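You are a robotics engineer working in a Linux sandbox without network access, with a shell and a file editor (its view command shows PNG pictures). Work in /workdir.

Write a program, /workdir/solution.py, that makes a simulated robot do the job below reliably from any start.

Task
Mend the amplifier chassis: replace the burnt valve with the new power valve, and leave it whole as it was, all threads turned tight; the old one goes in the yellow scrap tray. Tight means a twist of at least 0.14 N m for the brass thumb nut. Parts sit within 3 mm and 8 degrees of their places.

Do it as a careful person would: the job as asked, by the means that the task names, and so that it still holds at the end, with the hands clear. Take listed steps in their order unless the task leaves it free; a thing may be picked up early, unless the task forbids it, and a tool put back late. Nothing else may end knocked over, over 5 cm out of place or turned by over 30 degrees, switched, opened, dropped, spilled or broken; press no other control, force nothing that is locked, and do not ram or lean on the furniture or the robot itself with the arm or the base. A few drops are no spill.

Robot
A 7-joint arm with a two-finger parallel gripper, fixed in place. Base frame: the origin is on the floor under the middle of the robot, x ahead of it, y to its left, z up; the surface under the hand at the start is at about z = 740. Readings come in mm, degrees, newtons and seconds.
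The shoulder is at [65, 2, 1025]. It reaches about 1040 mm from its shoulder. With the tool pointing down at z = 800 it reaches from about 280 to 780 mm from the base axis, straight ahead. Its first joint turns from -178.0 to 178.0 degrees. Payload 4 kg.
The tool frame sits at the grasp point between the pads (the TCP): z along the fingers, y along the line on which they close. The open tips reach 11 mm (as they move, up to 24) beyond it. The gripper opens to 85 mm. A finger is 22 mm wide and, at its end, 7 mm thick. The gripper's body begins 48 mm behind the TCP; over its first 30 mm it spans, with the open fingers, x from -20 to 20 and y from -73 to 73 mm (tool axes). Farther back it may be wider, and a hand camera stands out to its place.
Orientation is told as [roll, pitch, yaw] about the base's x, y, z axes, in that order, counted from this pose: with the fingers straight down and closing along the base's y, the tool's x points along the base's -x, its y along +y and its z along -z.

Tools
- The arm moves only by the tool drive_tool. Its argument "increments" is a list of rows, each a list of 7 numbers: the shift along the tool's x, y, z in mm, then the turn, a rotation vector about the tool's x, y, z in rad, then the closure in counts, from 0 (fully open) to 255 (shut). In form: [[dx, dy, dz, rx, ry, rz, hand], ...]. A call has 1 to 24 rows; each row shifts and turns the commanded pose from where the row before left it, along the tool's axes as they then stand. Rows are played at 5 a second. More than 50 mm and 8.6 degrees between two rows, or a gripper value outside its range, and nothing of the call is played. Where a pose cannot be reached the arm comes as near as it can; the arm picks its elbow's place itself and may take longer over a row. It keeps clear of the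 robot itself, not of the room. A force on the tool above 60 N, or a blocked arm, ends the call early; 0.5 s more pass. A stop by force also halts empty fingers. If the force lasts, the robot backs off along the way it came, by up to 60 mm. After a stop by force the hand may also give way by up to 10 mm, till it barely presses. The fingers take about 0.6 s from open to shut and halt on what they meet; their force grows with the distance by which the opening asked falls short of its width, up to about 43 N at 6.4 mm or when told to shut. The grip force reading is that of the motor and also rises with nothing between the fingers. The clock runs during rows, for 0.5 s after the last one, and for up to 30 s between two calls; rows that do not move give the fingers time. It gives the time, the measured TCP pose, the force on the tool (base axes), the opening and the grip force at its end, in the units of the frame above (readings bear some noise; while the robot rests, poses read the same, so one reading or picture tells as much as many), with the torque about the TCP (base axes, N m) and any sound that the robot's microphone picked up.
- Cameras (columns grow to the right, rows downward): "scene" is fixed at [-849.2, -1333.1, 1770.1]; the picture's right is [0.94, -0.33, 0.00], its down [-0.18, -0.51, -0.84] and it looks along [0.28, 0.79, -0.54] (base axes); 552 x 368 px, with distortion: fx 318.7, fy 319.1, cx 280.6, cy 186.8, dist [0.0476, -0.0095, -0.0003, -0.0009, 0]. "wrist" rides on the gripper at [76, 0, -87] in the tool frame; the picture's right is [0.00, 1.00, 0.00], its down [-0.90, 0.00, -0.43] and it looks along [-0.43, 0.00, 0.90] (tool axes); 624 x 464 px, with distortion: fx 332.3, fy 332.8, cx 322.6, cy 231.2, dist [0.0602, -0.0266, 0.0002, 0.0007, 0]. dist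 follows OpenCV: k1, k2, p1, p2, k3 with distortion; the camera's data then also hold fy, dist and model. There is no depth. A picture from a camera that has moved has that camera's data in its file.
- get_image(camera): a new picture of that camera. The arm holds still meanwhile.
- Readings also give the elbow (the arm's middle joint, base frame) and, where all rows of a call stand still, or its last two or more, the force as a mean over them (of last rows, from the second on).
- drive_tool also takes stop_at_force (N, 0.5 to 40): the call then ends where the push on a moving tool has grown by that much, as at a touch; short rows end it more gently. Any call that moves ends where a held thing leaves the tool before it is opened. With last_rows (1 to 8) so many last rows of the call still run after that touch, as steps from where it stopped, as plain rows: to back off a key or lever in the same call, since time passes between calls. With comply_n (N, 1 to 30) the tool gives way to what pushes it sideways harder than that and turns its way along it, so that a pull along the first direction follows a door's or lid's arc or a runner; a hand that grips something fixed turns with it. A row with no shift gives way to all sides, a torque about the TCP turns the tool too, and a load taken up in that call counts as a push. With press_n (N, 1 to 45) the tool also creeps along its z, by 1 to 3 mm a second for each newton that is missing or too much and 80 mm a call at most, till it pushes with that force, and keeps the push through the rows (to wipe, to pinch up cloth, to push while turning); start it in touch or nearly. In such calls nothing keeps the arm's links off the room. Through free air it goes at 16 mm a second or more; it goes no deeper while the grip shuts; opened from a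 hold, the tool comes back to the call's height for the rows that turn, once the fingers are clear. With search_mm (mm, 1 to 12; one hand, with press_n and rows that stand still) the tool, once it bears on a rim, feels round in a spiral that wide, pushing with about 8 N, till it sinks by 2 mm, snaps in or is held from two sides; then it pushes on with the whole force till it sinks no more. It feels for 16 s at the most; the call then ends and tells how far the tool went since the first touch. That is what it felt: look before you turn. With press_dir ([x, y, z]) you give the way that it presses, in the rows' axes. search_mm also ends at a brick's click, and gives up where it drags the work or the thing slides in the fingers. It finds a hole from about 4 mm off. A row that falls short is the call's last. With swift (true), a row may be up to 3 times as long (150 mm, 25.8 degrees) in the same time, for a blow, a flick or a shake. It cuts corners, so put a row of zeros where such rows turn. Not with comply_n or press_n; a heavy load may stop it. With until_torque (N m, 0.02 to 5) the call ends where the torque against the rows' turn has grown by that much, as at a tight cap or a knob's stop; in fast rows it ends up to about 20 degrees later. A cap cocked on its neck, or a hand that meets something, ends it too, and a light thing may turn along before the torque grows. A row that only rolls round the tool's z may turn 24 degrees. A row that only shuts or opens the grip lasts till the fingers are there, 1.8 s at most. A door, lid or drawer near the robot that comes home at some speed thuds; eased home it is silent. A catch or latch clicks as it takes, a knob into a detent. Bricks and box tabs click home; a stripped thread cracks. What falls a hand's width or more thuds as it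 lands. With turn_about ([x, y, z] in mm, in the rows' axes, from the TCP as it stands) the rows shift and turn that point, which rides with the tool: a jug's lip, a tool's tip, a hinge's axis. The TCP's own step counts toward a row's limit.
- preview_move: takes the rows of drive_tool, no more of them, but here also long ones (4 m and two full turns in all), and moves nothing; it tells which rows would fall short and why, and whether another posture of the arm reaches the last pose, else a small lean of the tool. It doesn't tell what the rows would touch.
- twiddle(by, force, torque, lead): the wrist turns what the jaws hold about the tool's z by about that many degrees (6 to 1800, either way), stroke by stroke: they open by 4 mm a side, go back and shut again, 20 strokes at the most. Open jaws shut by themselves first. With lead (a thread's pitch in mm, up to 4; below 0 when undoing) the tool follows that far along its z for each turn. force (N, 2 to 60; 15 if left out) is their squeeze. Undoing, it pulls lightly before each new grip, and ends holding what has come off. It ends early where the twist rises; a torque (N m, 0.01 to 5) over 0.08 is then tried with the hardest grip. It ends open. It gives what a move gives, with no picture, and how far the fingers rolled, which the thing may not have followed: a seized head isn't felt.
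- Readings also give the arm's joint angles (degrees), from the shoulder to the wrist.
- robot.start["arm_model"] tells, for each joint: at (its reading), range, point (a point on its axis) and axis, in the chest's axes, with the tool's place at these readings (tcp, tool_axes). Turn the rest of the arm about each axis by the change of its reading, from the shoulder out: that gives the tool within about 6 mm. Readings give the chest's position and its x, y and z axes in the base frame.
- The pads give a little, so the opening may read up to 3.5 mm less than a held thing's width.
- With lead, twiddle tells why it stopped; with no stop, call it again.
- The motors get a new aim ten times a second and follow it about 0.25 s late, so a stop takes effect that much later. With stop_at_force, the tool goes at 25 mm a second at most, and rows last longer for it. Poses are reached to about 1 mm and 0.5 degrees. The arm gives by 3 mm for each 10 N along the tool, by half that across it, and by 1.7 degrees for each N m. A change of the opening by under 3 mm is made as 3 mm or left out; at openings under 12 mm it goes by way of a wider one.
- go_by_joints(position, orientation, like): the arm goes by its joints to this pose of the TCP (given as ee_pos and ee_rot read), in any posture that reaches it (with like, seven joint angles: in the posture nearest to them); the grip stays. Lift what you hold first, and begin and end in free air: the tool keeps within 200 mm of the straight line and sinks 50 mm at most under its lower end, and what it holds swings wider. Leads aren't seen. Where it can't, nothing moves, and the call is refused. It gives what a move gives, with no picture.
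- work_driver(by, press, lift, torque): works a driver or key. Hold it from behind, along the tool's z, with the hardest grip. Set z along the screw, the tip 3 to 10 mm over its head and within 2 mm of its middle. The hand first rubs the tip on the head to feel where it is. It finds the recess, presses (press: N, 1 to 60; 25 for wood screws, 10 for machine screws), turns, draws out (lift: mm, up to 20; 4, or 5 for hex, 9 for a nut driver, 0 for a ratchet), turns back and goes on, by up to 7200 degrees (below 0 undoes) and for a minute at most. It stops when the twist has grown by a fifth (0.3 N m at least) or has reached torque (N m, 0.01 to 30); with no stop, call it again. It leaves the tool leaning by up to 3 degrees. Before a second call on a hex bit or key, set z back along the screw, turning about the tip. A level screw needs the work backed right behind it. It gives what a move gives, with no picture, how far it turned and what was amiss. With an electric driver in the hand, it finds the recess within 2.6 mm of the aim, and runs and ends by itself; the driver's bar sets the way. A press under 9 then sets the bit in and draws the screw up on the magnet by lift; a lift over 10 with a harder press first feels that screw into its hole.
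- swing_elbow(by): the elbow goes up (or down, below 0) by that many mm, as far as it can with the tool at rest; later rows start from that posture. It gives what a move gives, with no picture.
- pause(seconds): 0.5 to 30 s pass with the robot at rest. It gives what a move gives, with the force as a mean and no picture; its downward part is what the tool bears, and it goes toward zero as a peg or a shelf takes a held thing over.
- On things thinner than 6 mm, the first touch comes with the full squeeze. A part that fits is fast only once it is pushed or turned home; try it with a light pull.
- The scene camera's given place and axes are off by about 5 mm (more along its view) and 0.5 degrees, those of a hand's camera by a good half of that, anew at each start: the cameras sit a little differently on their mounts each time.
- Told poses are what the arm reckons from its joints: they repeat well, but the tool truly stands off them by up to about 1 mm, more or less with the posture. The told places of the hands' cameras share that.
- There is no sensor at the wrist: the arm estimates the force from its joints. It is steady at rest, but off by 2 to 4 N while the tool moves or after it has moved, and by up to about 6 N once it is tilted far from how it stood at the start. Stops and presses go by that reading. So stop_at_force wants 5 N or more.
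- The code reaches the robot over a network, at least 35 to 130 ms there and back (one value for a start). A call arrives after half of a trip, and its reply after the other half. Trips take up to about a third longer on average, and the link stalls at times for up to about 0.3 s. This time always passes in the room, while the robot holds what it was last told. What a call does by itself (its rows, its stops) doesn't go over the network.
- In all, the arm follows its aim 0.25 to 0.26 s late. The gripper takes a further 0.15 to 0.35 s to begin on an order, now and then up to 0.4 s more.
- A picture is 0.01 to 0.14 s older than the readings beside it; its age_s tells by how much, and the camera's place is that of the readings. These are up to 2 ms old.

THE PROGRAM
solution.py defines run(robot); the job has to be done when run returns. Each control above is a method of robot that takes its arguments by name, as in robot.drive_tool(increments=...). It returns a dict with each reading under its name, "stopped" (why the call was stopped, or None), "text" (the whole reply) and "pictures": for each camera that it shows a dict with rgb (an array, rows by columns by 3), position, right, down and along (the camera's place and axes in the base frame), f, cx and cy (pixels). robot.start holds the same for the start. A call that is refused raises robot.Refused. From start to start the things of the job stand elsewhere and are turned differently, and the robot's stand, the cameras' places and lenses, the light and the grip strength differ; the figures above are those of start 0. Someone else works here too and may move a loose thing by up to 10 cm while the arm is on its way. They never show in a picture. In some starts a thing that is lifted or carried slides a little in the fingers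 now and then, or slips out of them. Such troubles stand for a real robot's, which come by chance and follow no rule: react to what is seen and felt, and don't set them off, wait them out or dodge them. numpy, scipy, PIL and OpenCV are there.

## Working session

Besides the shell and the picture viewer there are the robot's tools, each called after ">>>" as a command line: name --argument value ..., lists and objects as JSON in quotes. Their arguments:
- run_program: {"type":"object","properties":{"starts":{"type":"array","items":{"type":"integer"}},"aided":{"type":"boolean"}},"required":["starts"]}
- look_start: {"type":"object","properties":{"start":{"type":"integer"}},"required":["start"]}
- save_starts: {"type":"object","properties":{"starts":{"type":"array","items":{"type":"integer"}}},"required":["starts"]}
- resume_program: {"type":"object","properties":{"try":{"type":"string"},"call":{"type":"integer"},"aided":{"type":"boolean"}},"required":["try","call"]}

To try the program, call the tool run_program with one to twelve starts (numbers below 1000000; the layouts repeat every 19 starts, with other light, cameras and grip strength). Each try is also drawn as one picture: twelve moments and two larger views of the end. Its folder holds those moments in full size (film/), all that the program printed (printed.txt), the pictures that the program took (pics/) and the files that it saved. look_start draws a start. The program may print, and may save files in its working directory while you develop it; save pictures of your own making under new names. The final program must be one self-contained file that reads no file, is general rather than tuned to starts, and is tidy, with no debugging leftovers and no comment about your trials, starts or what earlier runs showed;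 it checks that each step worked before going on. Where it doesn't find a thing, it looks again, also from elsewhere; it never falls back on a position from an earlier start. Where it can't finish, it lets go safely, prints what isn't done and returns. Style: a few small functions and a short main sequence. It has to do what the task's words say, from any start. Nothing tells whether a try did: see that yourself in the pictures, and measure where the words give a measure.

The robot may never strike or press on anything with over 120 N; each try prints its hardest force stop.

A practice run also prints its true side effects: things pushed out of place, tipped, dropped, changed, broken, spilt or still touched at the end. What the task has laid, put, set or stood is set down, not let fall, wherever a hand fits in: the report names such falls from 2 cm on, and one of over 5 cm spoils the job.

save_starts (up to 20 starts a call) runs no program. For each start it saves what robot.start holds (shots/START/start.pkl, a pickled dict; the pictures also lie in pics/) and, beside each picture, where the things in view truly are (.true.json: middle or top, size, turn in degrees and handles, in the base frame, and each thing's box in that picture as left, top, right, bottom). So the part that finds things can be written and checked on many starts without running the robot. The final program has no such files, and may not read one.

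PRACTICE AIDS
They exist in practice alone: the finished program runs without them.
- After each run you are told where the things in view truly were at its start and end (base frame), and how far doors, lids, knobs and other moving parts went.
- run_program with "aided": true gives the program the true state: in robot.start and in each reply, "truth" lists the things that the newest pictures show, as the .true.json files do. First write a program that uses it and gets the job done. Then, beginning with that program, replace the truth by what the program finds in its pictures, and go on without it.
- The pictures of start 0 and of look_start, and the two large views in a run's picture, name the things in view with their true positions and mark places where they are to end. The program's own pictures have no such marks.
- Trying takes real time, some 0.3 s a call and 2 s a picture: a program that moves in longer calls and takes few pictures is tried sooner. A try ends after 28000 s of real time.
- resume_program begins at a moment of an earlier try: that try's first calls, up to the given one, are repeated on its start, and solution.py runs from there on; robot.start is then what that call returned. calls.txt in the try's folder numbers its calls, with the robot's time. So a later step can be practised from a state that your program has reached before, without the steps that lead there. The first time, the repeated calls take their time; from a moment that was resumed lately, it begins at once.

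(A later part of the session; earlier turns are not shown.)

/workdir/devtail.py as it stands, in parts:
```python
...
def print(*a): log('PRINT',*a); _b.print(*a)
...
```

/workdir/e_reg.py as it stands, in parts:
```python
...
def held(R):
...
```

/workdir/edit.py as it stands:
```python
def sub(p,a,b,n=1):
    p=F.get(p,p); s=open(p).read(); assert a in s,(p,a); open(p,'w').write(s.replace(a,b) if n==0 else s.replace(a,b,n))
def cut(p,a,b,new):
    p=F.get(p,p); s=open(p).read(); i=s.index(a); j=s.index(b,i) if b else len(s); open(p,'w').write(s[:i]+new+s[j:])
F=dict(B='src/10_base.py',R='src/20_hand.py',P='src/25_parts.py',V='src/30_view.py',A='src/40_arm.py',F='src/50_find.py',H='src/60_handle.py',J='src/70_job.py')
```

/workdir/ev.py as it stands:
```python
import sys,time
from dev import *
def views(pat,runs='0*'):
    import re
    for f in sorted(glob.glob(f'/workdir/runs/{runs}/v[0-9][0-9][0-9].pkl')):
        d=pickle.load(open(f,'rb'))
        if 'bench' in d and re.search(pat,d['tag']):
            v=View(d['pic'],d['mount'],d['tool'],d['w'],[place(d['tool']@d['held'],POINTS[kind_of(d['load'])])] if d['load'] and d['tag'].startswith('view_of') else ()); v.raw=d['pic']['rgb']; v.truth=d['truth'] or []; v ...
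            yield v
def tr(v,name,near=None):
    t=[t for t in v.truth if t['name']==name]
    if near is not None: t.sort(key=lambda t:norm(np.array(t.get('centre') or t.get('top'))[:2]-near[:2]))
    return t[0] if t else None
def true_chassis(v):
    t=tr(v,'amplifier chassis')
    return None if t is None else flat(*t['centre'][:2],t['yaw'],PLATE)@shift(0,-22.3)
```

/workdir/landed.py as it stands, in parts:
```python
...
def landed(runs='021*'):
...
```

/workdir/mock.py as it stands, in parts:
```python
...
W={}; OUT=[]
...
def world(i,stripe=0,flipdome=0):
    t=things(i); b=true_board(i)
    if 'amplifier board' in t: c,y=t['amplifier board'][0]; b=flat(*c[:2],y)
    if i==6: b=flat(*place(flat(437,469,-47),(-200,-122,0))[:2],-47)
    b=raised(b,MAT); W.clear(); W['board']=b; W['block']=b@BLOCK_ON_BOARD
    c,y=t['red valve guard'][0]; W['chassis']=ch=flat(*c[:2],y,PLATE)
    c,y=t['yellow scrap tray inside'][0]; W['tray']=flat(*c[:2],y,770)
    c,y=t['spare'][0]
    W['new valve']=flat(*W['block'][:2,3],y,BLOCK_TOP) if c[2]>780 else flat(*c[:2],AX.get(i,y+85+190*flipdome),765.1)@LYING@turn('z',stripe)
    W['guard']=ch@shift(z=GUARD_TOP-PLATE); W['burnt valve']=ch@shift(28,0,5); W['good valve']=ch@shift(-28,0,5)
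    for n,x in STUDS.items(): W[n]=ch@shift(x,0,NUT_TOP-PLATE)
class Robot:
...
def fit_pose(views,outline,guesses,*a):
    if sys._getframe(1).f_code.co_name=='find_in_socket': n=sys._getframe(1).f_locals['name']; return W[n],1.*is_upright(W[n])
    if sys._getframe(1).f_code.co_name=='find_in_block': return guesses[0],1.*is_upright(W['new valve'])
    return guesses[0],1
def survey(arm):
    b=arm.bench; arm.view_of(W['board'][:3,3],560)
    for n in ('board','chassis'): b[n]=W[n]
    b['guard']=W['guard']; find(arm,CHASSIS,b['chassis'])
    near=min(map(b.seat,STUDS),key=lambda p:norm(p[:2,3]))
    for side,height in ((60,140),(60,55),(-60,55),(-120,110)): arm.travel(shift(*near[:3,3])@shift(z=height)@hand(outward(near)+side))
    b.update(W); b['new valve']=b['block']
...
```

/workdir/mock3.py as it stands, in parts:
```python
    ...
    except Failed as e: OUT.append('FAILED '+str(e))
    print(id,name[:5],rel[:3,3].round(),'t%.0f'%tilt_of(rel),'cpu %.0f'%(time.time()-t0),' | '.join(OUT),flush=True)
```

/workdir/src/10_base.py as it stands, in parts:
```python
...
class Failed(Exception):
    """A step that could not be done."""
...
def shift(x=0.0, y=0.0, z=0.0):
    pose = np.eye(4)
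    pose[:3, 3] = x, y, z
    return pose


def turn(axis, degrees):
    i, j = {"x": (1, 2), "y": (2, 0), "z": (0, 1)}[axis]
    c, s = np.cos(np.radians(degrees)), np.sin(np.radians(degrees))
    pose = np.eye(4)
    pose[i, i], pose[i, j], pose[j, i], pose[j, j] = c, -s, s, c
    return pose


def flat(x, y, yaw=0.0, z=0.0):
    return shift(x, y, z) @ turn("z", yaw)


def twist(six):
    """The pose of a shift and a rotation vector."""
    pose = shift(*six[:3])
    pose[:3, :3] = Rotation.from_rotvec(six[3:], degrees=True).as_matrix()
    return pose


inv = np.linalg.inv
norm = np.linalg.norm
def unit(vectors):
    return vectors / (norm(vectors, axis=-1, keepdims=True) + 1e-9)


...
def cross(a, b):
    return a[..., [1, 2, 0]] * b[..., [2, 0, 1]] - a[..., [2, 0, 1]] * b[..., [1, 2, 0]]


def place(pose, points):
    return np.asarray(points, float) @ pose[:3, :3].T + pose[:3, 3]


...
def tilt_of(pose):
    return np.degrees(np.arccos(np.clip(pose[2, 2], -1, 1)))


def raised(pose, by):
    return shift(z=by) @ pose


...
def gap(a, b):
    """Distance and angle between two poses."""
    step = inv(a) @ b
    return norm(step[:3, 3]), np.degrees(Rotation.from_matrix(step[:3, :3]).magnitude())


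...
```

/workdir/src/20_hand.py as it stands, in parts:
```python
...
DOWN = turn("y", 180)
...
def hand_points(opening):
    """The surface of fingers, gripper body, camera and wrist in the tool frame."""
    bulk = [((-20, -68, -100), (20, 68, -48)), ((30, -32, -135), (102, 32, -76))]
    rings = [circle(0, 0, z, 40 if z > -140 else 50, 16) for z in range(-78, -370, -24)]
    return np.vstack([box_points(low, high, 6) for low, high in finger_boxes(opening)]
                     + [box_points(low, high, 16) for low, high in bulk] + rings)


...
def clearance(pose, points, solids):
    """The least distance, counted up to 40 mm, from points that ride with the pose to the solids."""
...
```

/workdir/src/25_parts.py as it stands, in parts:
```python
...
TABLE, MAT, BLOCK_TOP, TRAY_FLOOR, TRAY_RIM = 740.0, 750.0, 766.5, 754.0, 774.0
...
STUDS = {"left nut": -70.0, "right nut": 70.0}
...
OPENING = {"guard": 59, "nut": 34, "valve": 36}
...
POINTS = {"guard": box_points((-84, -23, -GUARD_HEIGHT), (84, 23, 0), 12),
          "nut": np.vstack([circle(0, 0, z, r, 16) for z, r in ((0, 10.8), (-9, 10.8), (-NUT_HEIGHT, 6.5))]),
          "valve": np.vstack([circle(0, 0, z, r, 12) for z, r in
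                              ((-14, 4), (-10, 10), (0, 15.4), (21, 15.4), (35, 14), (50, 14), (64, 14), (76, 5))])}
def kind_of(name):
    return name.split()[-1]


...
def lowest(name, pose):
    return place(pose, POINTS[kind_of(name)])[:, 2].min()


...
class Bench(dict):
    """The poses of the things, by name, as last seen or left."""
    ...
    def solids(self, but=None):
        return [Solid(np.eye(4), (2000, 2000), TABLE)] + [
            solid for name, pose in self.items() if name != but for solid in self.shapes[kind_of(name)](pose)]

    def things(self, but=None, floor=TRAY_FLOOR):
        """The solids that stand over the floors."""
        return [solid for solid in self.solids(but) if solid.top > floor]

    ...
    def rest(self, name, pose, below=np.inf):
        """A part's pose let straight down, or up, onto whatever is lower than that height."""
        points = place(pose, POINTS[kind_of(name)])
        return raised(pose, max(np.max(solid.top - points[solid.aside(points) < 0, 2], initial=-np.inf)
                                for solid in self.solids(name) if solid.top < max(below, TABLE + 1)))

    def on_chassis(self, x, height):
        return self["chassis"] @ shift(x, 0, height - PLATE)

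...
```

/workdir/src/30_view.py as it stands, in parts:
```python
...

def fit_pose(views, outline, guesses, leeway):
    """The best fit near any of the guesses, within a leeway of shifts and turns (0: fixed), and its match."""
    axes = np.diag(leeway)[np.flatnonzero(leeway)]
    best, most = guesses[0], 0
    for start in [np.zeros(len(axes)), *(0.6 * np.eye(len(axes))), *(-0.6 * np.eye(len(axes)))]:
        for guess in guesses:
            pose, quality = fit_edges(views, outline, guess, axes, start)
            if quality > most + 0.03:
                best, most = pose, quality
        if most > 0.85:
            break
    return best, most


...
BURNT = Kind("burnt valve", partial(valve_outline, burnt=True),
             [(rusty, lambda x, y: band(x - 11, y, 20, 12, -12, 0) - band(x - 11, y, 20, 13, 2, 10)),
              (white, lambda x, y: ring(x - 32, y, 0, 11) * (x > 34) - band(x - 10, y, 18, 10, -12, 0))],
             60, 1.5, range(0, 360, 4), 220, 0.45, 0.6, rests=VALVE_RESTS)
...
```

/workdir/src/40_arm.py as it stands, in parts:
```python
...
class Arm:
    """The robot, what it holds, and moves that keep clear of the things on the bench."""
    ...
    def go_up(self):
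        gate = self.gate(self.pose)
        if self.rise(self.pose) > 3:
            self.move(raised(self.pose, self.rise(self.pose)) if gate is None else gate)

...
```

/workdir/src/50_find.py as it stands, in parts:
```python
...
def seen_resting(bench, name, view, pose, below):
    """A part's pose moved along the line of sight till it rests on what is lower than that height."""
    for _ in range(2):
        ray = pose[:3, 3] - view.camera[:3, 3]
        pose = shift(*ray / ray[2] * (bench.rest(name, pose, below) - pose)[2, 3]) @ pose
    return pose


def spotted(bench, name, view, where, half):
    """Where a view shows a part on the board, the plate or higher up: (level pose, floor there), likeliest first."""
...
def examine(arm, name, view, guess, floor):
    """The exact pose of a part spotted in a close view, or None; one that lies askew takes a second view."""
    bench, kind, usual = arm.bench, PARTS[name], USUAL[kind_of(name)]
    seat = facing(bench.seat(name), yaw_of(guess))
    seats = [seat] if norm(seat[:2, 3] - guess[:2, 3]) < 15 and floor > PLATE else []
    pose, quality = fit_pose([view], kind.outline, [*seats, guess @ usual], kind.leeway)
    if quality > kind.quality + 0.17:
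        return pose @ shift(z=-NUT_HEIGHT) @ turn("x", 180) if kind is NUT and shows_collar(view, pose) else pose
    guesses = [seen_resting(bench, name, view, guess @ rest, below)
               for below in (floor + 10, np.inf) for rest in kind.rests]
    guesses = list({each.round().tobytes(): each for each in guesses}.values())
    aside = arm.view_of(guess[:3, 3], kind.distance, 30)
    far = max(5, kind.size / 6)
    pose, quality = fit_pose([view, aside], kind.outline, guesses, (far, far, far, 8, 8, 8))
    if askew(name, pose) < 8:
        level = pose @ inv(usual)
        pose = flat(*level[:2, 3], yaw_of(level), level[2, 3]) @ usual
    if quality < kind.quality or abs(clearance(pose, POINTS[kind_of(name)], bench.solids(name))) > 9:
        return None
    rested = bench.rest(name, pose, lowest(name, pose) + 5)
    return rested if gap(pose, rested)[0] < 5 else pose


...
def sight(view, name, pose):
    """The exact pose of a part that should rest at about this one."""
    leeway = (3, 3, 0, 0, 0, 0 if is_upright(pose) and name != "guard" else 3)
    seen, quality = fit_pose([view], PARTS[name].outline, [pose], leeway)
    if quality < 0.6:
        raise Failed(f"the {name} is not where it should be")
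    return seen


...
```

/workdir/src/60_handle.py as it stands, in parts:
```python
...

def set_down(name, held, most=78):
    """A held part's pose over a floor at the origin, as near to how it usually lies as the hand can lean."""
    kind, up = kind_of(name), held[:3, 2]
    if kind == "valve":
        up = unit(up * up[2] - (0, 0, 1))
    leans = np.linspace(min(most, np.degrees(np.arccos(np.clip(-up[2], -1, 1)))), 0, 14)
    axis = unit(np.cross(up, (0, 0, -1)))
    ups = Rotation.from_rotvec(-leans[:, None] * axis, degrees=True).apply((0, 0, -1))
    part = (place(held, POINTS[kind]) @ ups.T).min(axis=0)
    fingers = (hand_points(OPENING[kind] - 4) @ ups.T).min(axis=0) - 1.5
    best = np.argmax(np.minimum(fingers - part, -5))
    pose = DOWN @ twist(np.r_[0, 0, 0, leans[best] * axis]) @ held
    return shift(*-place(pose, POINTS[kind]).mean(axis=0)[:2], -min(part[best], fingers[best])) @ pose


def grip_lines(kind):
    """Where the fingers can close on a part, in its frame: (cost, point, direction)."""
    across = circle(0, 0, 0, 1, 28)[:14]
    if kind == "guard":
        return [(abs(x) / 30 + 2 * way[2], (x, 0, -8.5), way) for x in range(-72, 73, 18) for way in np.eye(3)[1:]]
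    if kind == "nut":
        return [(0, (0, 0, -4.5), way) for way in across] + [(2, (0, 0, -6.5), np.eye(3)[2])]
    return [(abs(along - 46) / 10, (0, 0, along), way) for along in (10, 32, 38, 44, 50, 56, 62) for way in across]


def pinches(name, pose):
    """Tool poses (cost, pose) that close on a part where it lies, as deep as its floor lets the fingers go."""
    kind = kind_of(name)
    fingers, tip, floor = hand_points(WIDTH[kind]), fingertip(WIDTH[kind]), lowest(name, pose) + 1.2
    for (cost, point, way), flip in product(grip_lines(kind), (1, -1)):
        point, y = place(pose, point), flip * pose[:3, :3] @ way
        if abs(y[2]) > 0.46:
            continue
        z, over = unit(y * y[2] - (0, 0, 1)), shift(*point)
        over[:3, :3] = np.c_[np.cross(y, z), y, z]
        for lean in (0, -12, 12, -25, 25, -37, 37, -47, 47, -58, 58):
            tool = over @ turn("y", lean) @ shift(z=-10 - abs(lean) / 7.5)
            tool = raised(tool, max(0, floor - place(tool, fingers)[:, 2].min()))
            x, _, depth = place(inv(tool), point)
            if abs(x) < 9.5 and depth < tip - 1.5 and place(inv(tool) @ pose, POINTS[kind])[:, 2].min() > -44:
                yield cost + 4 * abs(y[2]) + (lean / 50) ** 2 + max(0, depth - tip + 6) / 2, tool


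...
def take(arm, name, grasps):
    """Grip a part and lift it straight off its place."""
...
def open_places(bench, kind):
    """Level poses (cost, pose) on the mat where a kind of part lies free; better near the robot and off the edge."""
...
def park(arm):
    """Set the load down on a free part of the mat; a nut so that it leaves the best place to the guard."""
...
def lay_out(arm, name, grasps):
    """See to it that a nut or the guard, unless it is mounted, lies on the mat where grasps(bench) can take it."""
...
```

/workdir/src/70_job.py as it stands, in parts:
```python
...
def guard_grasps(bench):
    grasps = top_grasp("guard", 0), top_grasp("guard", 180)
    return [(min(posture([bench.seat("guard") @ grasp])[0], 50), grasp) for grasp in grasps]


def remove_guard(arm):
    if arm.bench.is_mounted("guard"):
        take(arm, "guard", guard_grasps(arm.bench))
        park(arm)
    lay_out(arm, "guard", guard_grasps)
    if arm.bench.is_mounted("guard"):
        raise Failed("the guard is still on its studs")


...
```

```bash
cd /workdir && python3 - <<'E'
from edit import *
sub('V','''def fit_pose(views, outline, guesses, leeway):
    """The best fit near any of the guesses, within a leeway of shifts and turns (0: fixed), and its match."""''','''def fit_pose(views, outline, guesses, leeway, possible=lambda pose: True):
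    """The best possible fit near any of the guesses, within a leeway of shifts and turns (0: fixed), and its match."""''')
sub('V','''if quality > most + 0.03:''','''if quality > most + 0.03 and possible(pose):''')
sub('F','''    far = max(5, kind.size / 6)
    pose, quality = fit_pose([view, aside], kind.outline, guesses, (far, far, far, 8, 8, 8))
''','''    far = max(5, kind.size / 6)
    pose, quality = fit_pose([view, aside], kind.outline, guesses, (far, far, far, 8, 8, 8),
                             partial(bench.bears, name))
''')
sub('F','''    if quality < kind.quality or abs(clearance(pose, POINTS[kind_of(name)], bench.solids(name))) > 9:
        return None
    rested = bench.rest(name, pose, lowest(name, pose) + 5)
    return rested if gap(pose, rested)[0] < 5 else pose
''','''    rested = bench.rest(name, pose, lowest(name, pose) + 5)
    return None if quality < kind.quality else rested if gap(pose, rested)[0] < 5 else pose
''')
sub('P','''    def on_chassis(self''','''    def bears(self, name, pose):
        """Whether a part could rest at this pose, neither in the air nor sunk into something."""
        return abs(clearance(pose, POINTS[kind_of(name)], self.solids(name))) < 9

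    def on_chassis(self''')
E
cat > t64.py <<'E'
from ev import *
from landed import landed
for name,c,tilt,yaw,vs in landed():
    if vs[0].id.startswith('138:30'):
        b=Bench(vs[0].d['bench']); b[name]=shift(*c)
        g,fl=spotted(b,name,vs[1],shift(*c),44)[0]
        p,q=fit_pose(vs[1:],BURNT.outline,[seen_resting(b,name,vs[1],g@r,760) for r in BURNT.rests],(10,10,10,8,8,8))
        print(q,place(inv(b['board']),p[:3,3]),place(inv(b['board']),place(p,(0,0,76))),[round(clearance(p,POINTS['valve'],[s]),1) for s in b.solids(name)])
E
python3 t64.py
```

```text
0.8583333333333333 [-104.55  131.26   19.72] [-133.99  198.57    0.25] [np.float64(-0.2), np.float64(-0.5), np.float64(-29.7), np.float64(-11.9), np.float64(7.1), np.float64(26.1), np.float64(40.0), np.float64(40.0), np.float64(40.0), np.float64(40.0), np.float64(40.0), 40.0, 40.0, 40.0, 40.0, 40.0, 40.0, 40.0, 40.0, 40.0, 40.0, 40.0, 40.0, 40.0, 40.0, 40.0, 40.0, 40.0, 40.0, 40.0, np.float64(40.0)]
```

```bash
cd /workdir && python3 - <<'E'
from edit import *
cut('H','def set_down(name, held','def grip_lines','''def set_down(name, held, most=66):
    """A held part's pose over a floor at the origin, as near to how it usually lies as the hand can lean.

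    A guard that lies on its back stays so, unless it can be leant well past standing on its end.
    """
    kind, up = kind_of(name), held[:3, 2]
    if kind == "valve":
        up = unit(up * up[2] - (0, 0, 1))
    if kind == "guard" and tilt_of(held) < 110 - most:
        up = -up
    leans = np.linspace(min(most, np.degrees(np.arccos(np.clip(-up[2], -1, 1)))), 0, 14)
    axis = unit(np.cross(up, (0, 0, -1)))
    ups = Rotation.from_rotvec(-leans[:, None] * axis, degrees=True).apply((0, 0, -1))
    part = (place(held, POINTS[kind]) @ ups.T).min(axis=0)
    fingers = (hand_points(OPENING[kind] - 4) @ ups.T).min(axis=0) - 1.5
    best = np.argmax(np.minimum(fingers - part, -5))
    pose = DOWN @ twist(np.r_[0, 0, 0, leans[best] * axis]) @ held
    return shift(*-place(pose, POINTS[kind]).mean(axis=0)[:2], -min(part[best], fingers[best])) @ pose


''')
sub('H','for lean in (0, -12, 12, -25, 25, -37, 37, -47, 47, -58, 58):','for lean in (0, -12, 12, -25, 25, -37, 37, -47, 47, -58, 58):')
sub('J','''        take(arm, "guard", guard_grasps(arm.bench))
        park(arm)''','''        take(arm, "guard", [(cost, raised(grasp, -9)) for cost, grasp in guard_grasps(arm.bench)])
        park(arm)''')
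sub('F','''    if quality < 0.6:
        raise Failed(f"the {name} is not where''','''    if quality < (0.45 if kind_of(name) == "valve" else 0.6):
        raise Failed(f"the {name} is not where''')
E
cat > mock4.py <<'E'
"""guard lying on its back (or side) at random places: mock4.py seed count roll"""
from mock import *
import mock
rng=np.random.default_rng(int(sys.argv[1])); roll=float(sys.argv[3])
for n in range(int(sys.argv[2])):
    i=int(rng.integers(19)); world(i); r=Robot(i); OUT.clear(); t0=time.time()
    W['new valve']=W['block']@turn('z',0)
    arm=Arm(r,Bench()); mock.survey(arm); b=arm.bench; b['new valve']=W['new valve']; arm.go_up()
    del b['guard']
    for nm in STUDS:
        P=[p for c,p in open_places(b,'nut') if c<1.5]; W[nm]=b[nm]=b.rest(nm,raised(P[rng.integers(len(P))],30),760)
    while True:
        p=W['board']@flat(rng.uniform(-280,280),rng.uniform(-130,120),rng.uniform(0,360),30)@turn('x',roll)
        p=b.rest('guard',p,752)
        if clearance(p,POINTS['guard'],b.things(floor=MAT))>3 and norm(p[:2,3]-W['chassis'][:2,3])<230: break
    W['guard']=b['guard']=p
    try: lay_out(arm,'guard',guard_grasps)
    except Failed as e: OUT.append('FAILED '+str(e))
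    print(i,place(inv(W['chassis']),p[:3,3])[:2].round(),'cpu %.0f'%(time.time()-t0),' | '.join(OUT).replace('guard','').replace('take','T'),flush=True)
E
export OMP_NUM_THREADS=1; (python3 mock4.py 1 10 180 > o1.txt 2>&1 & python3 mock4.py 2 10 180 > o2.txt 2>&1; wait); cat o1.txt o2.txt | grep -v REFUSED | cut -c1-260
```

```text
8 [165.  -7.] cpu 8 T  lean133 tilt47 z-14 | FAILED no place for the  is in reach
18 [-210.  -20.] cpu 8 T  lean180 tilt0 z-8 | FAILED no place for the  is in reach
3 [-107. -104.] cpu 12 T  lean133 tilt47 z-14 | put (-188,-110)t66 askew67 | T  lean90 tilt25 z-8 | FAILED no place for the  is in reach
2 [-113. -136.] cpu 12 T  lean133 tilt47 z-14 | put (88,110)t66 askew67 | T  lean90 tilt25 z-9 | FAILED no place for the  is in reach
7 [-209.   -7.] cpu 9 T  lean180 tilt0 z-8 | FAILED no place for the  is in reach
17 [-169.  -83.] cpu 18 T  lean180 tilt0 z-8 | put (-160,-90)t0 askew180 | T  lean133 tilt47 z-14 | put (-168,-90)t66 askew67 | T  lean90 tilt25 z-9 | FAILED no place for the  is in reach
5 [-64. 165.] cpu 15 T  lean168 tilt12 z-10 | put (-200,10)t12 askew180 | T  lean133 tilt47 z-14 | put (-208,110)t66 askew67 | T  lean90 tilt25 z-8 | FAILED no place for the  is in reach
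3 [-214.   27.] cpu 5 T  lean180 tilt0 z-8 | FAILED no place for the  is in reach
6 [-56. 189.] cpu 11 T  lean180 tilt0 z-8 | put (-240,-10)t0 askew180 | T  lean133 tilt47 z-14 | FAILED no place for the  is in reach
11 [  42. -141.] cpu 12 T  lean180 tilt0 z-8 | put (-0,-110)t0 askew180 | T  lean122 tilt58 z-14 | put (-13,-110)t66 askew56
15 [ 141. -155.] cpu 6 T  lean133 tilt47 z-14 | FAILED no place for the  is in reach
5 [-185.   40.] cpu 12 T  lean180 tilt0 z-8 | put (-200,70)t0 askew180 | T  lean133 tilt47 z-14 | put (-208,70)t66 askew67 | T  lean90 tilt25 z-9 | FAILED no place for the  is in reach
8 [-106.  163.] cpu 5 T  lean133 tilt47 z-14 | FAILED no place for the  is in reach
0 [188.  73.] cpu 9 T  lean133 tilt47 z-14 | put (120,-42)t66 askew67 | T  lean90 tilt12 z-8 | put (76,-48)t61 askew29 | put (100,-30)t12
18 [-146.  -96.] cpu 5 T  lean180 tilt0 z-8 | FAILED no place for the  is in reach
3 [-176.  -81.] cpu 9 T  lean180 tilt0 z-8 | put (-200,-110)t0 askew180 | T  lean133 tilt47 z-14 | put (-208,-110)t66 askew67 | T  lean90 tilt25 z-9 | FAILED no place for the  is in reach
7 [-215.  -24.] cpu 5 T  lean133 tilt47 z-14 | FAILED no place for the  is in reach
8 [178.  -3.] cpu 10 T  lean133 tilt47 z-14 | put (68,-110)t66 askew67 | T  lean90 tilt25 z-8 | FAILED no place for the  is in reach
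3 [-161.  -88.] cpu 9 T  lean133 tilt47 z-14 | put (-172,-110)t66 askew67 | T  lean90 tilt25 z-9 | FAILED no place for the  is in reach
12 [-191.   71.] cpu 12 T  lean133 tilt47 z-14 | put (-168,-110)t66 askew67 | T  lean90 tilt25 z-9 | FAILED no place for the  is in reach
```

```bash
cd /workdir && wc -l src/*.py && cat src/10_base.py src/20_hand.py src/25_parts.py
```

```text
  125 src/10_base.py
  128 src/20_hand.py
  195 src/25_parts.py
  269 src/30_view.py
  257 src/40_arm.py
  230 src/50_find.py
  230 src/60_handle.py
  321 src/70_job.py
 1755 total
"""Replace the burnt valve of the amplifier chassis and close it up again.

Lengths are in mm and angles in degrees. A pose is a 4 x 4 matrix in the base frame.
"""
from contextlib import suppress
from dataclasses import dataclass
from functools import lru_cache, partial
from itertools import islice, product, takewhile

import cv2
import numpy as np
from scipy.optimize import least_squares
from scipy.spatial.transform import Rotation


class Failed(Exception):
    """A step that could not be done."""


class Missing(Failed):
    """A thing that is not to be found, or not to be reached where it lies."""


# ---------------------------------------------------------------- geometry

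def shift(x=0.0, y=0.0, z=0.0):
    pose = np.eye(4)
    pose[:3, 3] = x, y, z
    return pose


def turn(axis, degrees):
    i, j = {"x": (1, 2), "y": (2, 0), "z": (0, 1)}[axis]
    c, s = np.cos(np.radians(degrees)), np.sin(np.radians(degrees))
    pose = np.eye(4)
    pose[i, i], pose[i, j], pose[j, i], pose[j, j] = c, -s, s, c
    return pose


def flat(x, y, yaw=0.0, z=0.0):
    return shift(x, y, z) @ turn("z", yaw)


def twist(six):
    """The pose of a shift and a rotation vector."""
    pose = shift(*six[:3])
    pose[:3, :3] = Rotation.from_rotvec(six[3:], degrees=True).as_matrix()
    return pose


inv = np.linalg.inv
norm = np.linalg.norm


def unit(vectors):
    return vectors / (norm(vectors, axis=-1, keepdims=True) + 1e-9)


def dot(a, b):
    return np.sum(a * b, axis=-1)


def cross(a, b):
    return a[..., [1, 2, 0]] * b[..., [2, 0, 1]] - a[..., [2, 0, 1]] * b[..., [1, 2, 0]]


def place(pose, points):
    return np.asarray(points, float) @ pose[:3, :3].T + pose[:3, 3]


def wrap(degrees):
    return (degrees + 180) % 360 - 180


def bearing(vector):
    return np.degrees(np.arctan2(vector[1], vector[0]))


def yaw_of(pose):
    return bearing(pose[:2, 0])


def tilt_of(pose):
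    return np.degrees(np.arccos(np.clip(pose[2, 2], -1, 1)))


def raised(pose, by):
    return shift(z=by) @ pose


def nudged(pose, six):
    """The pose shifted along and turned about the base's axes, as laid through its origin."""
    return shift(*pose[:3, 3]) @ twist(six) @ shift(*-pose[:3, 3]) @ pose


def facing(pose, yaw):
    """The pose, or the same turned half round, whichever has its x nearer to the yaw."""
    return pose if abs(wrap(yaw_of(pose) - yaw)) <= 90 else pose @ turn("z", 180)


def gap(a, b):
    """Distance and angle between two poses."""
    step = inv(a) @ b
    return norm(step[:3, 3]), np.degrees(Rotation.from_matrix(step[:3, :3]).magnitude())


def between(a, b, part):
    step = inv(a) @ b
    return a @ twist(part * np.r_[step[:3, 3], Rotation.from_matrix(step[:3, :3]).as_rotvec(degrees=True)])


def circle(x, y, z, radius, count=36):
    angle = np.linspace(0, 2 * np.pi, count + 1)
    return np.c_[x + radius * np.cos(angle), y + radius * np.sin(angle), np.full(count + 1, z)]


def line(a, b, count=12):
    return np.linspace(a, b, count + 1)


def rectangle(x, y, z, length, width, count=12):
    """The four sides of a rectangle without their corners."""
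    a, b, c, d = length / 2, width / 2, length / 2 - 4, width / 2 - 4
    return ([line((x - c, y + s, z), (x + c, y + s, z), count) for s in (-b, b)]
            + [line((x + s, y - d, z), (x + s, y + d, z), count) for s in (-a, a)])


# ---------------------------------------------------------------- the robot's shape and reach

DOWN = turn("y", 180)
SHOULDER = np.array([60.0, 0.0, 1025.0])
UPPER_ARM, FOREARM, HAND = 420.7, 314.4, 309.5
JOINT_LOW = np.array([-175, -126, -175, 2, -175, -117, -175])
JOINT_HIGH = np.array([175, 126, 175, 145, 175, 117, 175])
MAST_HEAD = np.array([-10.0, 185.0, 1535.0])
CAMERA = shift(76, 0, -87) @ turn("y", -25.5)
OPEN = 85.3


def fingertip(opening):
    """How far the fingers reach beyond the TCP."""
    return np.sqrt(57.15 ** 2 - (opening / 2 - 5.2) ** 2) - 32.5


def finger_boxes(opening):
    """Pad, finger and links of both sides as (low, high) corners in the tool frame."""
    y, z = opening / 2, fingertip(opening)
    right = [((-11, y, z - 38), (11, y + 7.5, z)),
             ((-9, y + 6, z - 38), (9, y + 14, z - 14)),
             ((-14, y + 3, z - 52), (14, y + 16, z - 37)),
             ((-14, y + 3, z - 72), (14, y + 33, z - 44)),
             ((-20, y + 1, z - 72), (20, y + 14, z - 45))]
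    return right + [((a[0], -b[1], a[2]), (b[0], -a[1], b[2])) for a, b in right]


def box_points(low, high, pitch):
    """Points all over the surface of a box."""
    axes = [np.linspace(a, b, int(np.ceil((b - a) / pitch)) + 1) for a, b in zip(low, high)]
    grid = np.stack(np.meshgrid(*axes), -1).reshape(-1, 3)
    return grid[((grid == low) | (grid == high)).any(axis=1)]


@lru_cache(maxsize=None)
def hand_points(opening):
    """The surface of fingers, gripper body, camera and wrist in the tool frame."""
    bulk = [((-20, -68, -100), (20, 68, -48)), ((30, -32, -135), (102, 32, -76))]
    rings = [circle(0, 0, z, 40 if z > -140 else 50, 16) for z in range(-78, -370, -24)]
    return np.vstack([box_points(low, high, 6) for low, high in finger_boxes(opening)]
                     + [box_points(low, high, 16) for low, high in bulk] + rings)


def joint_angles(poses, swings):
    """Joint angles [swing, pose, joint] with the elbow swung aside from upright; NaN where out of reach."""
    poses, (_, y, z) = np.asarray(poses), np.eye(3)
    tool_y, tool_z = poses[:, :3, 1], poses[:, :3, 2]
    wrist = poses[:, :3, 3] - HAND * tool_z - SHOULDER
    far, out = norm(wrist, axis=1, keepdims=True), unit(wrist)
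    along = (UPPER_ARM ** 2 - FOREARM ** 2 + far ** 2) / (2 * far)
    aside = np.sqrt(np.where(along < UPPER_ARM, UPPER_ARM ** 2 - along ** 2, np.nan))
    up = unit(z - out[:, 2:] * out)
    swing = np.radians(swings)[:, None, None]
    elbow = along * out + aside * (np.cos(swing) * up + np.sin(swing) * cross(out, up))
    upper, fore = unit(elbow), unit(wrist - elbow)
    axis4 = unit(cross(upper, fore))
    axis2, axis6 = (axis * np.where(dot(axis, axis4) < 0, -1, 1)[..., None]
                    for axis in (unit(cross(z, upper)), unit(cross(fore, tool_z))))
    turns = ((y, axis2, z), (z, upper, axis2), (axis2, axis4, -upper), (upper, fore, axis4),
             (axis4, axis6, -fore), (fore, tool_z, axis6), (axis6, -tool_y, -tool_z))
    return np.degrees(np.stack([np.arctan2(dot(cross(a, b), axis), dot(a, b)) for a, b, axis in turns], -1))


def tool_pose(q):
    return (shift(*SHOULDER) @ turn("z", q[0]) @ turn("y", q[1]) @ turn("z", -q[2]) @ shift(z=UPPER_ARM)
            @ turn("y", q[3]) @ turn("z", -q[4]) @ shift(z=FOREARM)
            @ turn("y", q[5]) @ turn("z", 180 - q[6]) @ shift(z=HAND))


def mast_room(q):
    """How far the elbow keeps off the head of the robot's mast."""
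    side, lean = np.radians(q[..., 0]), np.radians(q[..., 1])
    upper = np.stack([np.sin(lean) * np.cos(side), np.sin(lean) * np.sin(side), np.cos(lean)], -1)
    return norm(SHOULDER + UPPER_ARM * upper - MAST_HEAD, axis=-1) - 180


def posture(poses):
    """The least strained way through neighbouring poses: its strain (inf if none) and its joint angles."""
    swings = np.arange(-40, 41, 10)
    q = joint_angles(poses, swings)
    margin = np.nan_to_num(np.minimum(q - JOINT_LOW, JOINT_HIGH - q)).min(axis=1)
    jump = np.nan_to_num(np.abs(np.diff(q, axis=1, prepend=q[:, :1]))).max(axis=(1, 2))
    bend, room = (np.nan_to_num(values).min(axis=1) for values in (np.abs(q[..., 5]), mast_room(q)))
    strain = (np.abs(swings) / 25 + np.sum(np.clip(1 - margin / 30, 0, 1) ** 2, axis=1) * 4
              + np.clip(1 - bend / 20, 0, 1) * 2 + np.clip(1 - room / 40, 0, 1) * 2)
    strain[(margin.min(axis=1) < 6) | (jump > 50) | (room < 0)] = np.inf
    return strain.min(), q[np.argmin(strain)]


def steps_between(a, b, length=25, angle=8):
    far, turned = gap(a, b)
    count = max(1, int(np.ceil(max(far / length, turned / angle))))
    return [between(a, b, i / count) for i in range(count + 1)]


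def corner_distance(a, b):
    return np.where((a > 0) & (b > 0), np.hypot(a, b), np.maximum(a, b))


@dataclass
class Solid:
    """An upright obstacle: a rectangle around the pose, grown by a radius, up to a height."""
    pose: np.ndarray
    half: tuple
    top: float
    radius: float = 0.0

    def aside(self, points):
        x, y = np.abs((points[:, :2] - self.pose[:2, 3]) @ self.pose[:2, :2]).T
        return corner_distance(x - self.half[0], y - self.half[1]) - self.radius

    def distance(self, points):
        return corner_distance(self.aside(points), points[:, 2] - self.top)


def clearance(pose, points, solids):
    """The least distance, counted up to 40 mm, from points that ride with the pose to the solids."""
    points, least = place(pose, points), 40.0
    points = np.asfortranarray(points[points[:, 2] < max((solid.top for solid in solids), default=0) + least])
    low, high = points.min(axis=0, initial=np.inf), points.max(axis=0, initial=-np.inf)
    for solid in solids:
        x, y, span = *solid.pose[:2, 3], sum(solid.half) + solid.radius + least
        if low[2] < solid.top + least and max(low[0] - x, x - high[0], low[1] - y, y - high[1]) < span:
            least = solid.distance(points).min(initial=least)
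    return least


# ---------------------------------------------------------------- the things of the job

TABLE, MAT, BLOCK_TOP, TRAY_FLOOR, TRAY_RIM = 740.0, 750.0, 766.5, 754.0, 774.0
PLATE, SOCKET_TOP, GUARD_TOP, STUD_TOP = 805.0, 810.0, 893.0, 908.0
GUARD_HEIGHT, NUT_HEIGHT = 17.0, 13.0
NUT_TOP = GUARD_TOP + NUT_HEIGHT
SOCKET_X = 28.0
STUDS = {"left nut": -70.0, "right nut": 70.0}
BLOCK_ON_BOARD = shift(205, 60, BLOCK_TOP - MAT)
CLEAR_HEIGHT = STUD_TOP + 25
BACK = shift(z=-55)
PITCH, THREAD, SWING, TIGHT = 1.0, 6.3, 239.0, 0.25

# Board and chassis have x to the right and y to the back; the chassis has its origin between the studs.
# Nut and guard have their origin in their top face. A valve has it under its base, z up, the stripe toward -y.
LYING = turn("y", 92) @ shift(z=-31)
PIN_HOLES = place(turn("z", 22.5), circle(0, 0, 0, 8.7, 8)[:8])
USUAL = {"guard": np.eye(4), "nut": np.eye(4), "valve": LYING}
RESTING = {"guard": GUARD_HEIGHT, "nut": NUT_HEIGHT, "valve": 15.1}
WIDTH = {"guard": 46, "nut": 21, "valve": 28}
OPENING = {"guard": 59, "nut": 34, "valve": 36}
GRIP_HEIGHT = {"guard": 7, "nut": 13}
POINTS = {"guard": box_points((-84, -23, -GUARD_HEIGHT), (84, 23, 0), 12),
          "nut": np.vstack([circle(0, 0, z, r, 16) for z, r in ((0, 10.8), (-9, 10.8), (-NUT_HEIGHT, 6.5))]),
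          "valve": np.vstack([circle(0, 0, z, r, 12) for z, r in
                              ((-14, 4), (-10, 10), (0, 15.4), (21, 15.4), (35, 14), (50, 14), (64, 14), (76, 5))])}


def kind_of(name):
    return name.split()[-1]


def is_upright(pose):
    return tilt_of(pose) < 45


def askew(name, pose):
    """By how much a thing is tilted from the way it usually lies."""
    return abs(tilt_of(pose) - tilt_of(USUAL[kind_of(name)]))


def lowest(name, pose):
    return place(pose, POINTS[kind_of(name)])[:, 2].min()


def board_solids(board):
    """The mat, and the leaflet that leans back behind it."""
    leaflet = [Solid(board @ shift(12, 275 + 19 * i), (225, 105), 780 + 33 * i) for i in range(8)]
    return [Solid(board, (303, 148), MAT), *leaflet]


def block_solids(block):
    return [Solid(block, (23, 23), BLOCK_TOP, 3)]


def chassis_solids(chassis):
    """Body, knobs and transformers; cans, posts and studs."""
    boxes = [(0, 30, (130, 70), PLATE), (0, -48, (105, 10), 792), (-86, 72, (38, 29), 867), (90, 72, (33, 28), 862)]
    rounds = [(-14, 72, 863, 17.5), (30, 72, 857, 11.5),
              *[(x, 0, top, radius) for x in STUDS.values() for top, radius in ((GUARD_TOP, 5.5), (STUD_TOP, 3.5))]]
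    return ([Solid(chassis @ shift(x, y), half, top) for x, y, half, top in boxes]
            + [Solid(chassis @ shift(x, y), (0, 0), top, radius) for x, y, top, radius in rounds])


def tray_solids(tray):
    return ([Solid(tray, (65, 50), TRAY_FLOOR)]
            + [Solid(tray @ shift(x=x), (2, 50), TRAY_RIM) for x in (-63, 63)]
            + [Solid(tray @ shift(y=y), (65, 2), TRAY_RIM) for y in (-48, 48)])


def part_solids(kind, radius, pose):
    """The ground plan of a part that lies anyhow, with its corners rounded."""
    points = place(pose, POINTS[kind])
    middle, size, yaw = cv2.minAreaRect(np.float32(points[:, :2]))
    return [Solid(flat(*middle, yaw), np.maximum(np.array(size) / 2 - radius, 0), points[:, 2].max(), radius)]


class Bench(dict):
    """The poses of the things, by name, as last seen or left."""
    shapes = {"board": board_solids, "block": block_solids, "tray": tray_solids, "chassis": chassis_solids,
              "guard": partial(part_solids, "guard", 0), "nut": partial(part_solids, "nut", 11),
              "valve": partial(part_solids, "valve", 15.5)}

    def solids(self, but=None):
        return [Solid(np.eye(4), (2000, 2000), TABLE)] + [
            solid for name, pose in self.items() if name != but for solid in self.shapes[kind_of(name)](pose)]

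    def things(self, but=None, floor=TRAY_FLOOR):
        """The solids that stand over the floors."""
        return [solid for solid in self.solids(but) if solid.top > floor]

    def buried(self, starts, ends, but=None):
        """For straight lines, the length that lies within things."""
        points = np.linspace(starts, ends, 41)[1:]
        inside = np.any([solid.distance(points.reshape(-1, 3)) < -1 for solid in self.solids(but)], axis=0)
        return inside.reshape(points.shape[:-1]).mean(axis=0) * norm(points[-1] - starts, axis=-1)

    def rest(self, name, pose, below=np.inf):
        """A part's pose let straight down, or up, onto whatever is lower than that height."""
        points = place(pose, POINTS[kind_of(name)])
        return raised(pose, max(np.max(solid.top - points[solid.aside(points) < 0, 2], initial=-np.inf)
                                for solid in self.solids(name) if solid.top < max(below, TABLE + 1)))

    def bears(self, name, pose):
        """Whether a part could rest at this pose, neither in the air nor sunk into something."""
        return abs(clearance(pose, POINTS[kind_of(name)], self.solids(name))) < 9

    def on_chassis(self, x, height):
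        return self["chassis"] @ shift(x, 0, height - PLATE)

    def seat(self, name):
        """Where a part sits on the chassis; for a valve, the socket beside the good one."""
        if kind_of(name) == "valve":
            good = place(inv(self["chassis"]), self["good valve"][:3, 3])
            return self.on_chassis(-SOCKET_X * np.sign(good[0]), SOCKET_TOP)
        return self.on_chassis(0, GUARD_TOP) if name == "guard" else self.on_chassis(STUDS[name], NUT_TOP)

    def is_mounted(self, name):
        """Whether a part is on its seat, or a nut at least on its stud."""
        off = self[name][:3, 3] - self.seat(name)[:3, 3]
        return norm(off[:2]) < 4 and abs(off[2]) < (THREAD + 3 if name in STUDS else 4) and tilt_of(self[name]) < 10


def pieces(*curves):
    """An outline: the curves cut into straight pieces [piece, end, axis]."""
    return np.vstack([np.stack([curve[:-1], curve[1:]], axis=1) for curve in curves])


def unhidden(outline, eye, inside):
    """The pieces of an outline that the eye sees past the body for which inside(x, y, z) holds."""
    middles = outline.mean(axis=1)
    rays = middles + unit(eye - middles) * np.arange(1.0, 40.0)[:, None, None]
    return outline[~inside(*rays.T).any(axis=1)]


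def flanks(eye, radius, low, high, count=6):
    """The two lines that bound an upright cylinder for the eye."""
    angle = np.degrees(np.arccos(radius / max(norm(eye[:2]), 1.05 * radius)))
    return [place(turn("z", bearing(eye) + side), line((radius, 0, low), (radius, 0, high), count))
            for side in (-angle, angle)]


def nut_outline(eye):
    """Head, collar and bore."""
    outline = pieces(circle(0, 0, 0, 10.8), circle(0, 0, -9, 10.8), circle(0, 0, -NUT_HEIGHT, 6.5, 20),
                     circle(0, 0, 0, 3.2, 12), circle(0, 0, -NUT_HEIGHT, 3.2, 12),
                     *flanks(eye, 10.8, -8.5, -0.5, 4), *flanks(eye, 6.5, -12.5, -9.5, 2))
    return unhidden(outline, eye, lambda x, y, z: (np.hypot(x, y) < np.where(z > -8.9, 10.6, 6.3))
                    & (np.abs(z + NUT_HEIGHT / 2) < 6.4))


def guard_outline(eye):
    """A channel of thin sheet with slots and two holes in its face, which don't show from the side."""
    face = 0 if eye[2] > 0 else -1.6
    slots = [line((x + side, -12, face), (x + side, 12, face), 2) for x in range(-45, 46, 10) for side in (-2, 2)]
    holes = [circle(x, 0, face, 3.4, 10) for x in STUDS.values()]
    ends = [line((x, -19, face), (x, 19, face), 8) for x in (-84, 84)]
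    walls = [place(shift(y=y) @ turn("x", 90), side) for y in (-23, 23) for side in rectangle(0, -8.5, 0, 168, 17)]
    outline = pieces(*ends, *walls, *(slots + holes if abs(eye[2]) > norm(eye) / 3 else []))
    return unhidden(outline, eye, lambda x, y, z: (np.abs(x) < 83.5) & (np.abs(y) < 22.5) & (np.abs(z + 8.5) < 8.4)
                    & ((z > -1.5) | (np.abs(y) > 21)))


def socket_outline(eye):
    return pieces(circle(0, 0, 0, 3.9, 16), *[circle(x, y, 0, 1.35, 6) for x, y, _ in PIN_HOLES])


def chassis_outline(eye):
    """The edges of the plate that the transformers don't hide, and the tops of the two cans."""
    return pieces(line((-126, -40, 0), (126, -40, 0), 30), line((-40, 100, 0), (50, 100, 0), 8),
                  *[line((x, -36, 0), (x, 45, 0), 14) for x in (-130, 130)],
                  circle(-14, 72, 58, 15.4, 20), circle(30, 72, 52, 9.4, 12))


def block_outline(eye):
    return pieces(*rectangle(0, 0, 0, 52, 52, 8), circle(0, 0, 0, 10.6, 24))


def valve_outline(eye, burnt=False):
    """Base, dome and mica discs of a valve; a burnt one shows its glass instead of the discs."""
    far = norm(eye[:2])
    angle = np.linspace(-1, 1, 13)[:, None]

    def arc(radius, z, span):
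        return radius * (np.cos(angle * span) * (1, 0, 0) + np.sin(angle * span) * (0, 1, 0)) + (0, 0, z)

    sight = np.array([far, 0, (eye[2] - 64.2) * 13.7 / 11.9])
    toward, near = unit(sight), 13.7 / norm(sight)
    rim = np.cos(angle * 1.57) * (-toward[2], 0, toward[0]) + np.sin(angle * 1.57) * (0, 1, 0)
    dome = (near * toward + np.sqrt(1 - near ** 2) * rim) * (13.7, 13.7, 11.9) + (0, 0, 64.2)
    glass = flanks((far, 0), 13.8, 26, 58) if burnt else [arc(12.3, 28.5, 0.8), arc(12.3, 58, 0.8)]
    outline = pieces(*flanks((far, 0), 15.3, 2, 19), arc(15.3, 0.1, 1.3), arc(15.3, 20.3, 1.3), *glass, dome)
    return place(turn("z", bearing(eye)), outline)
```

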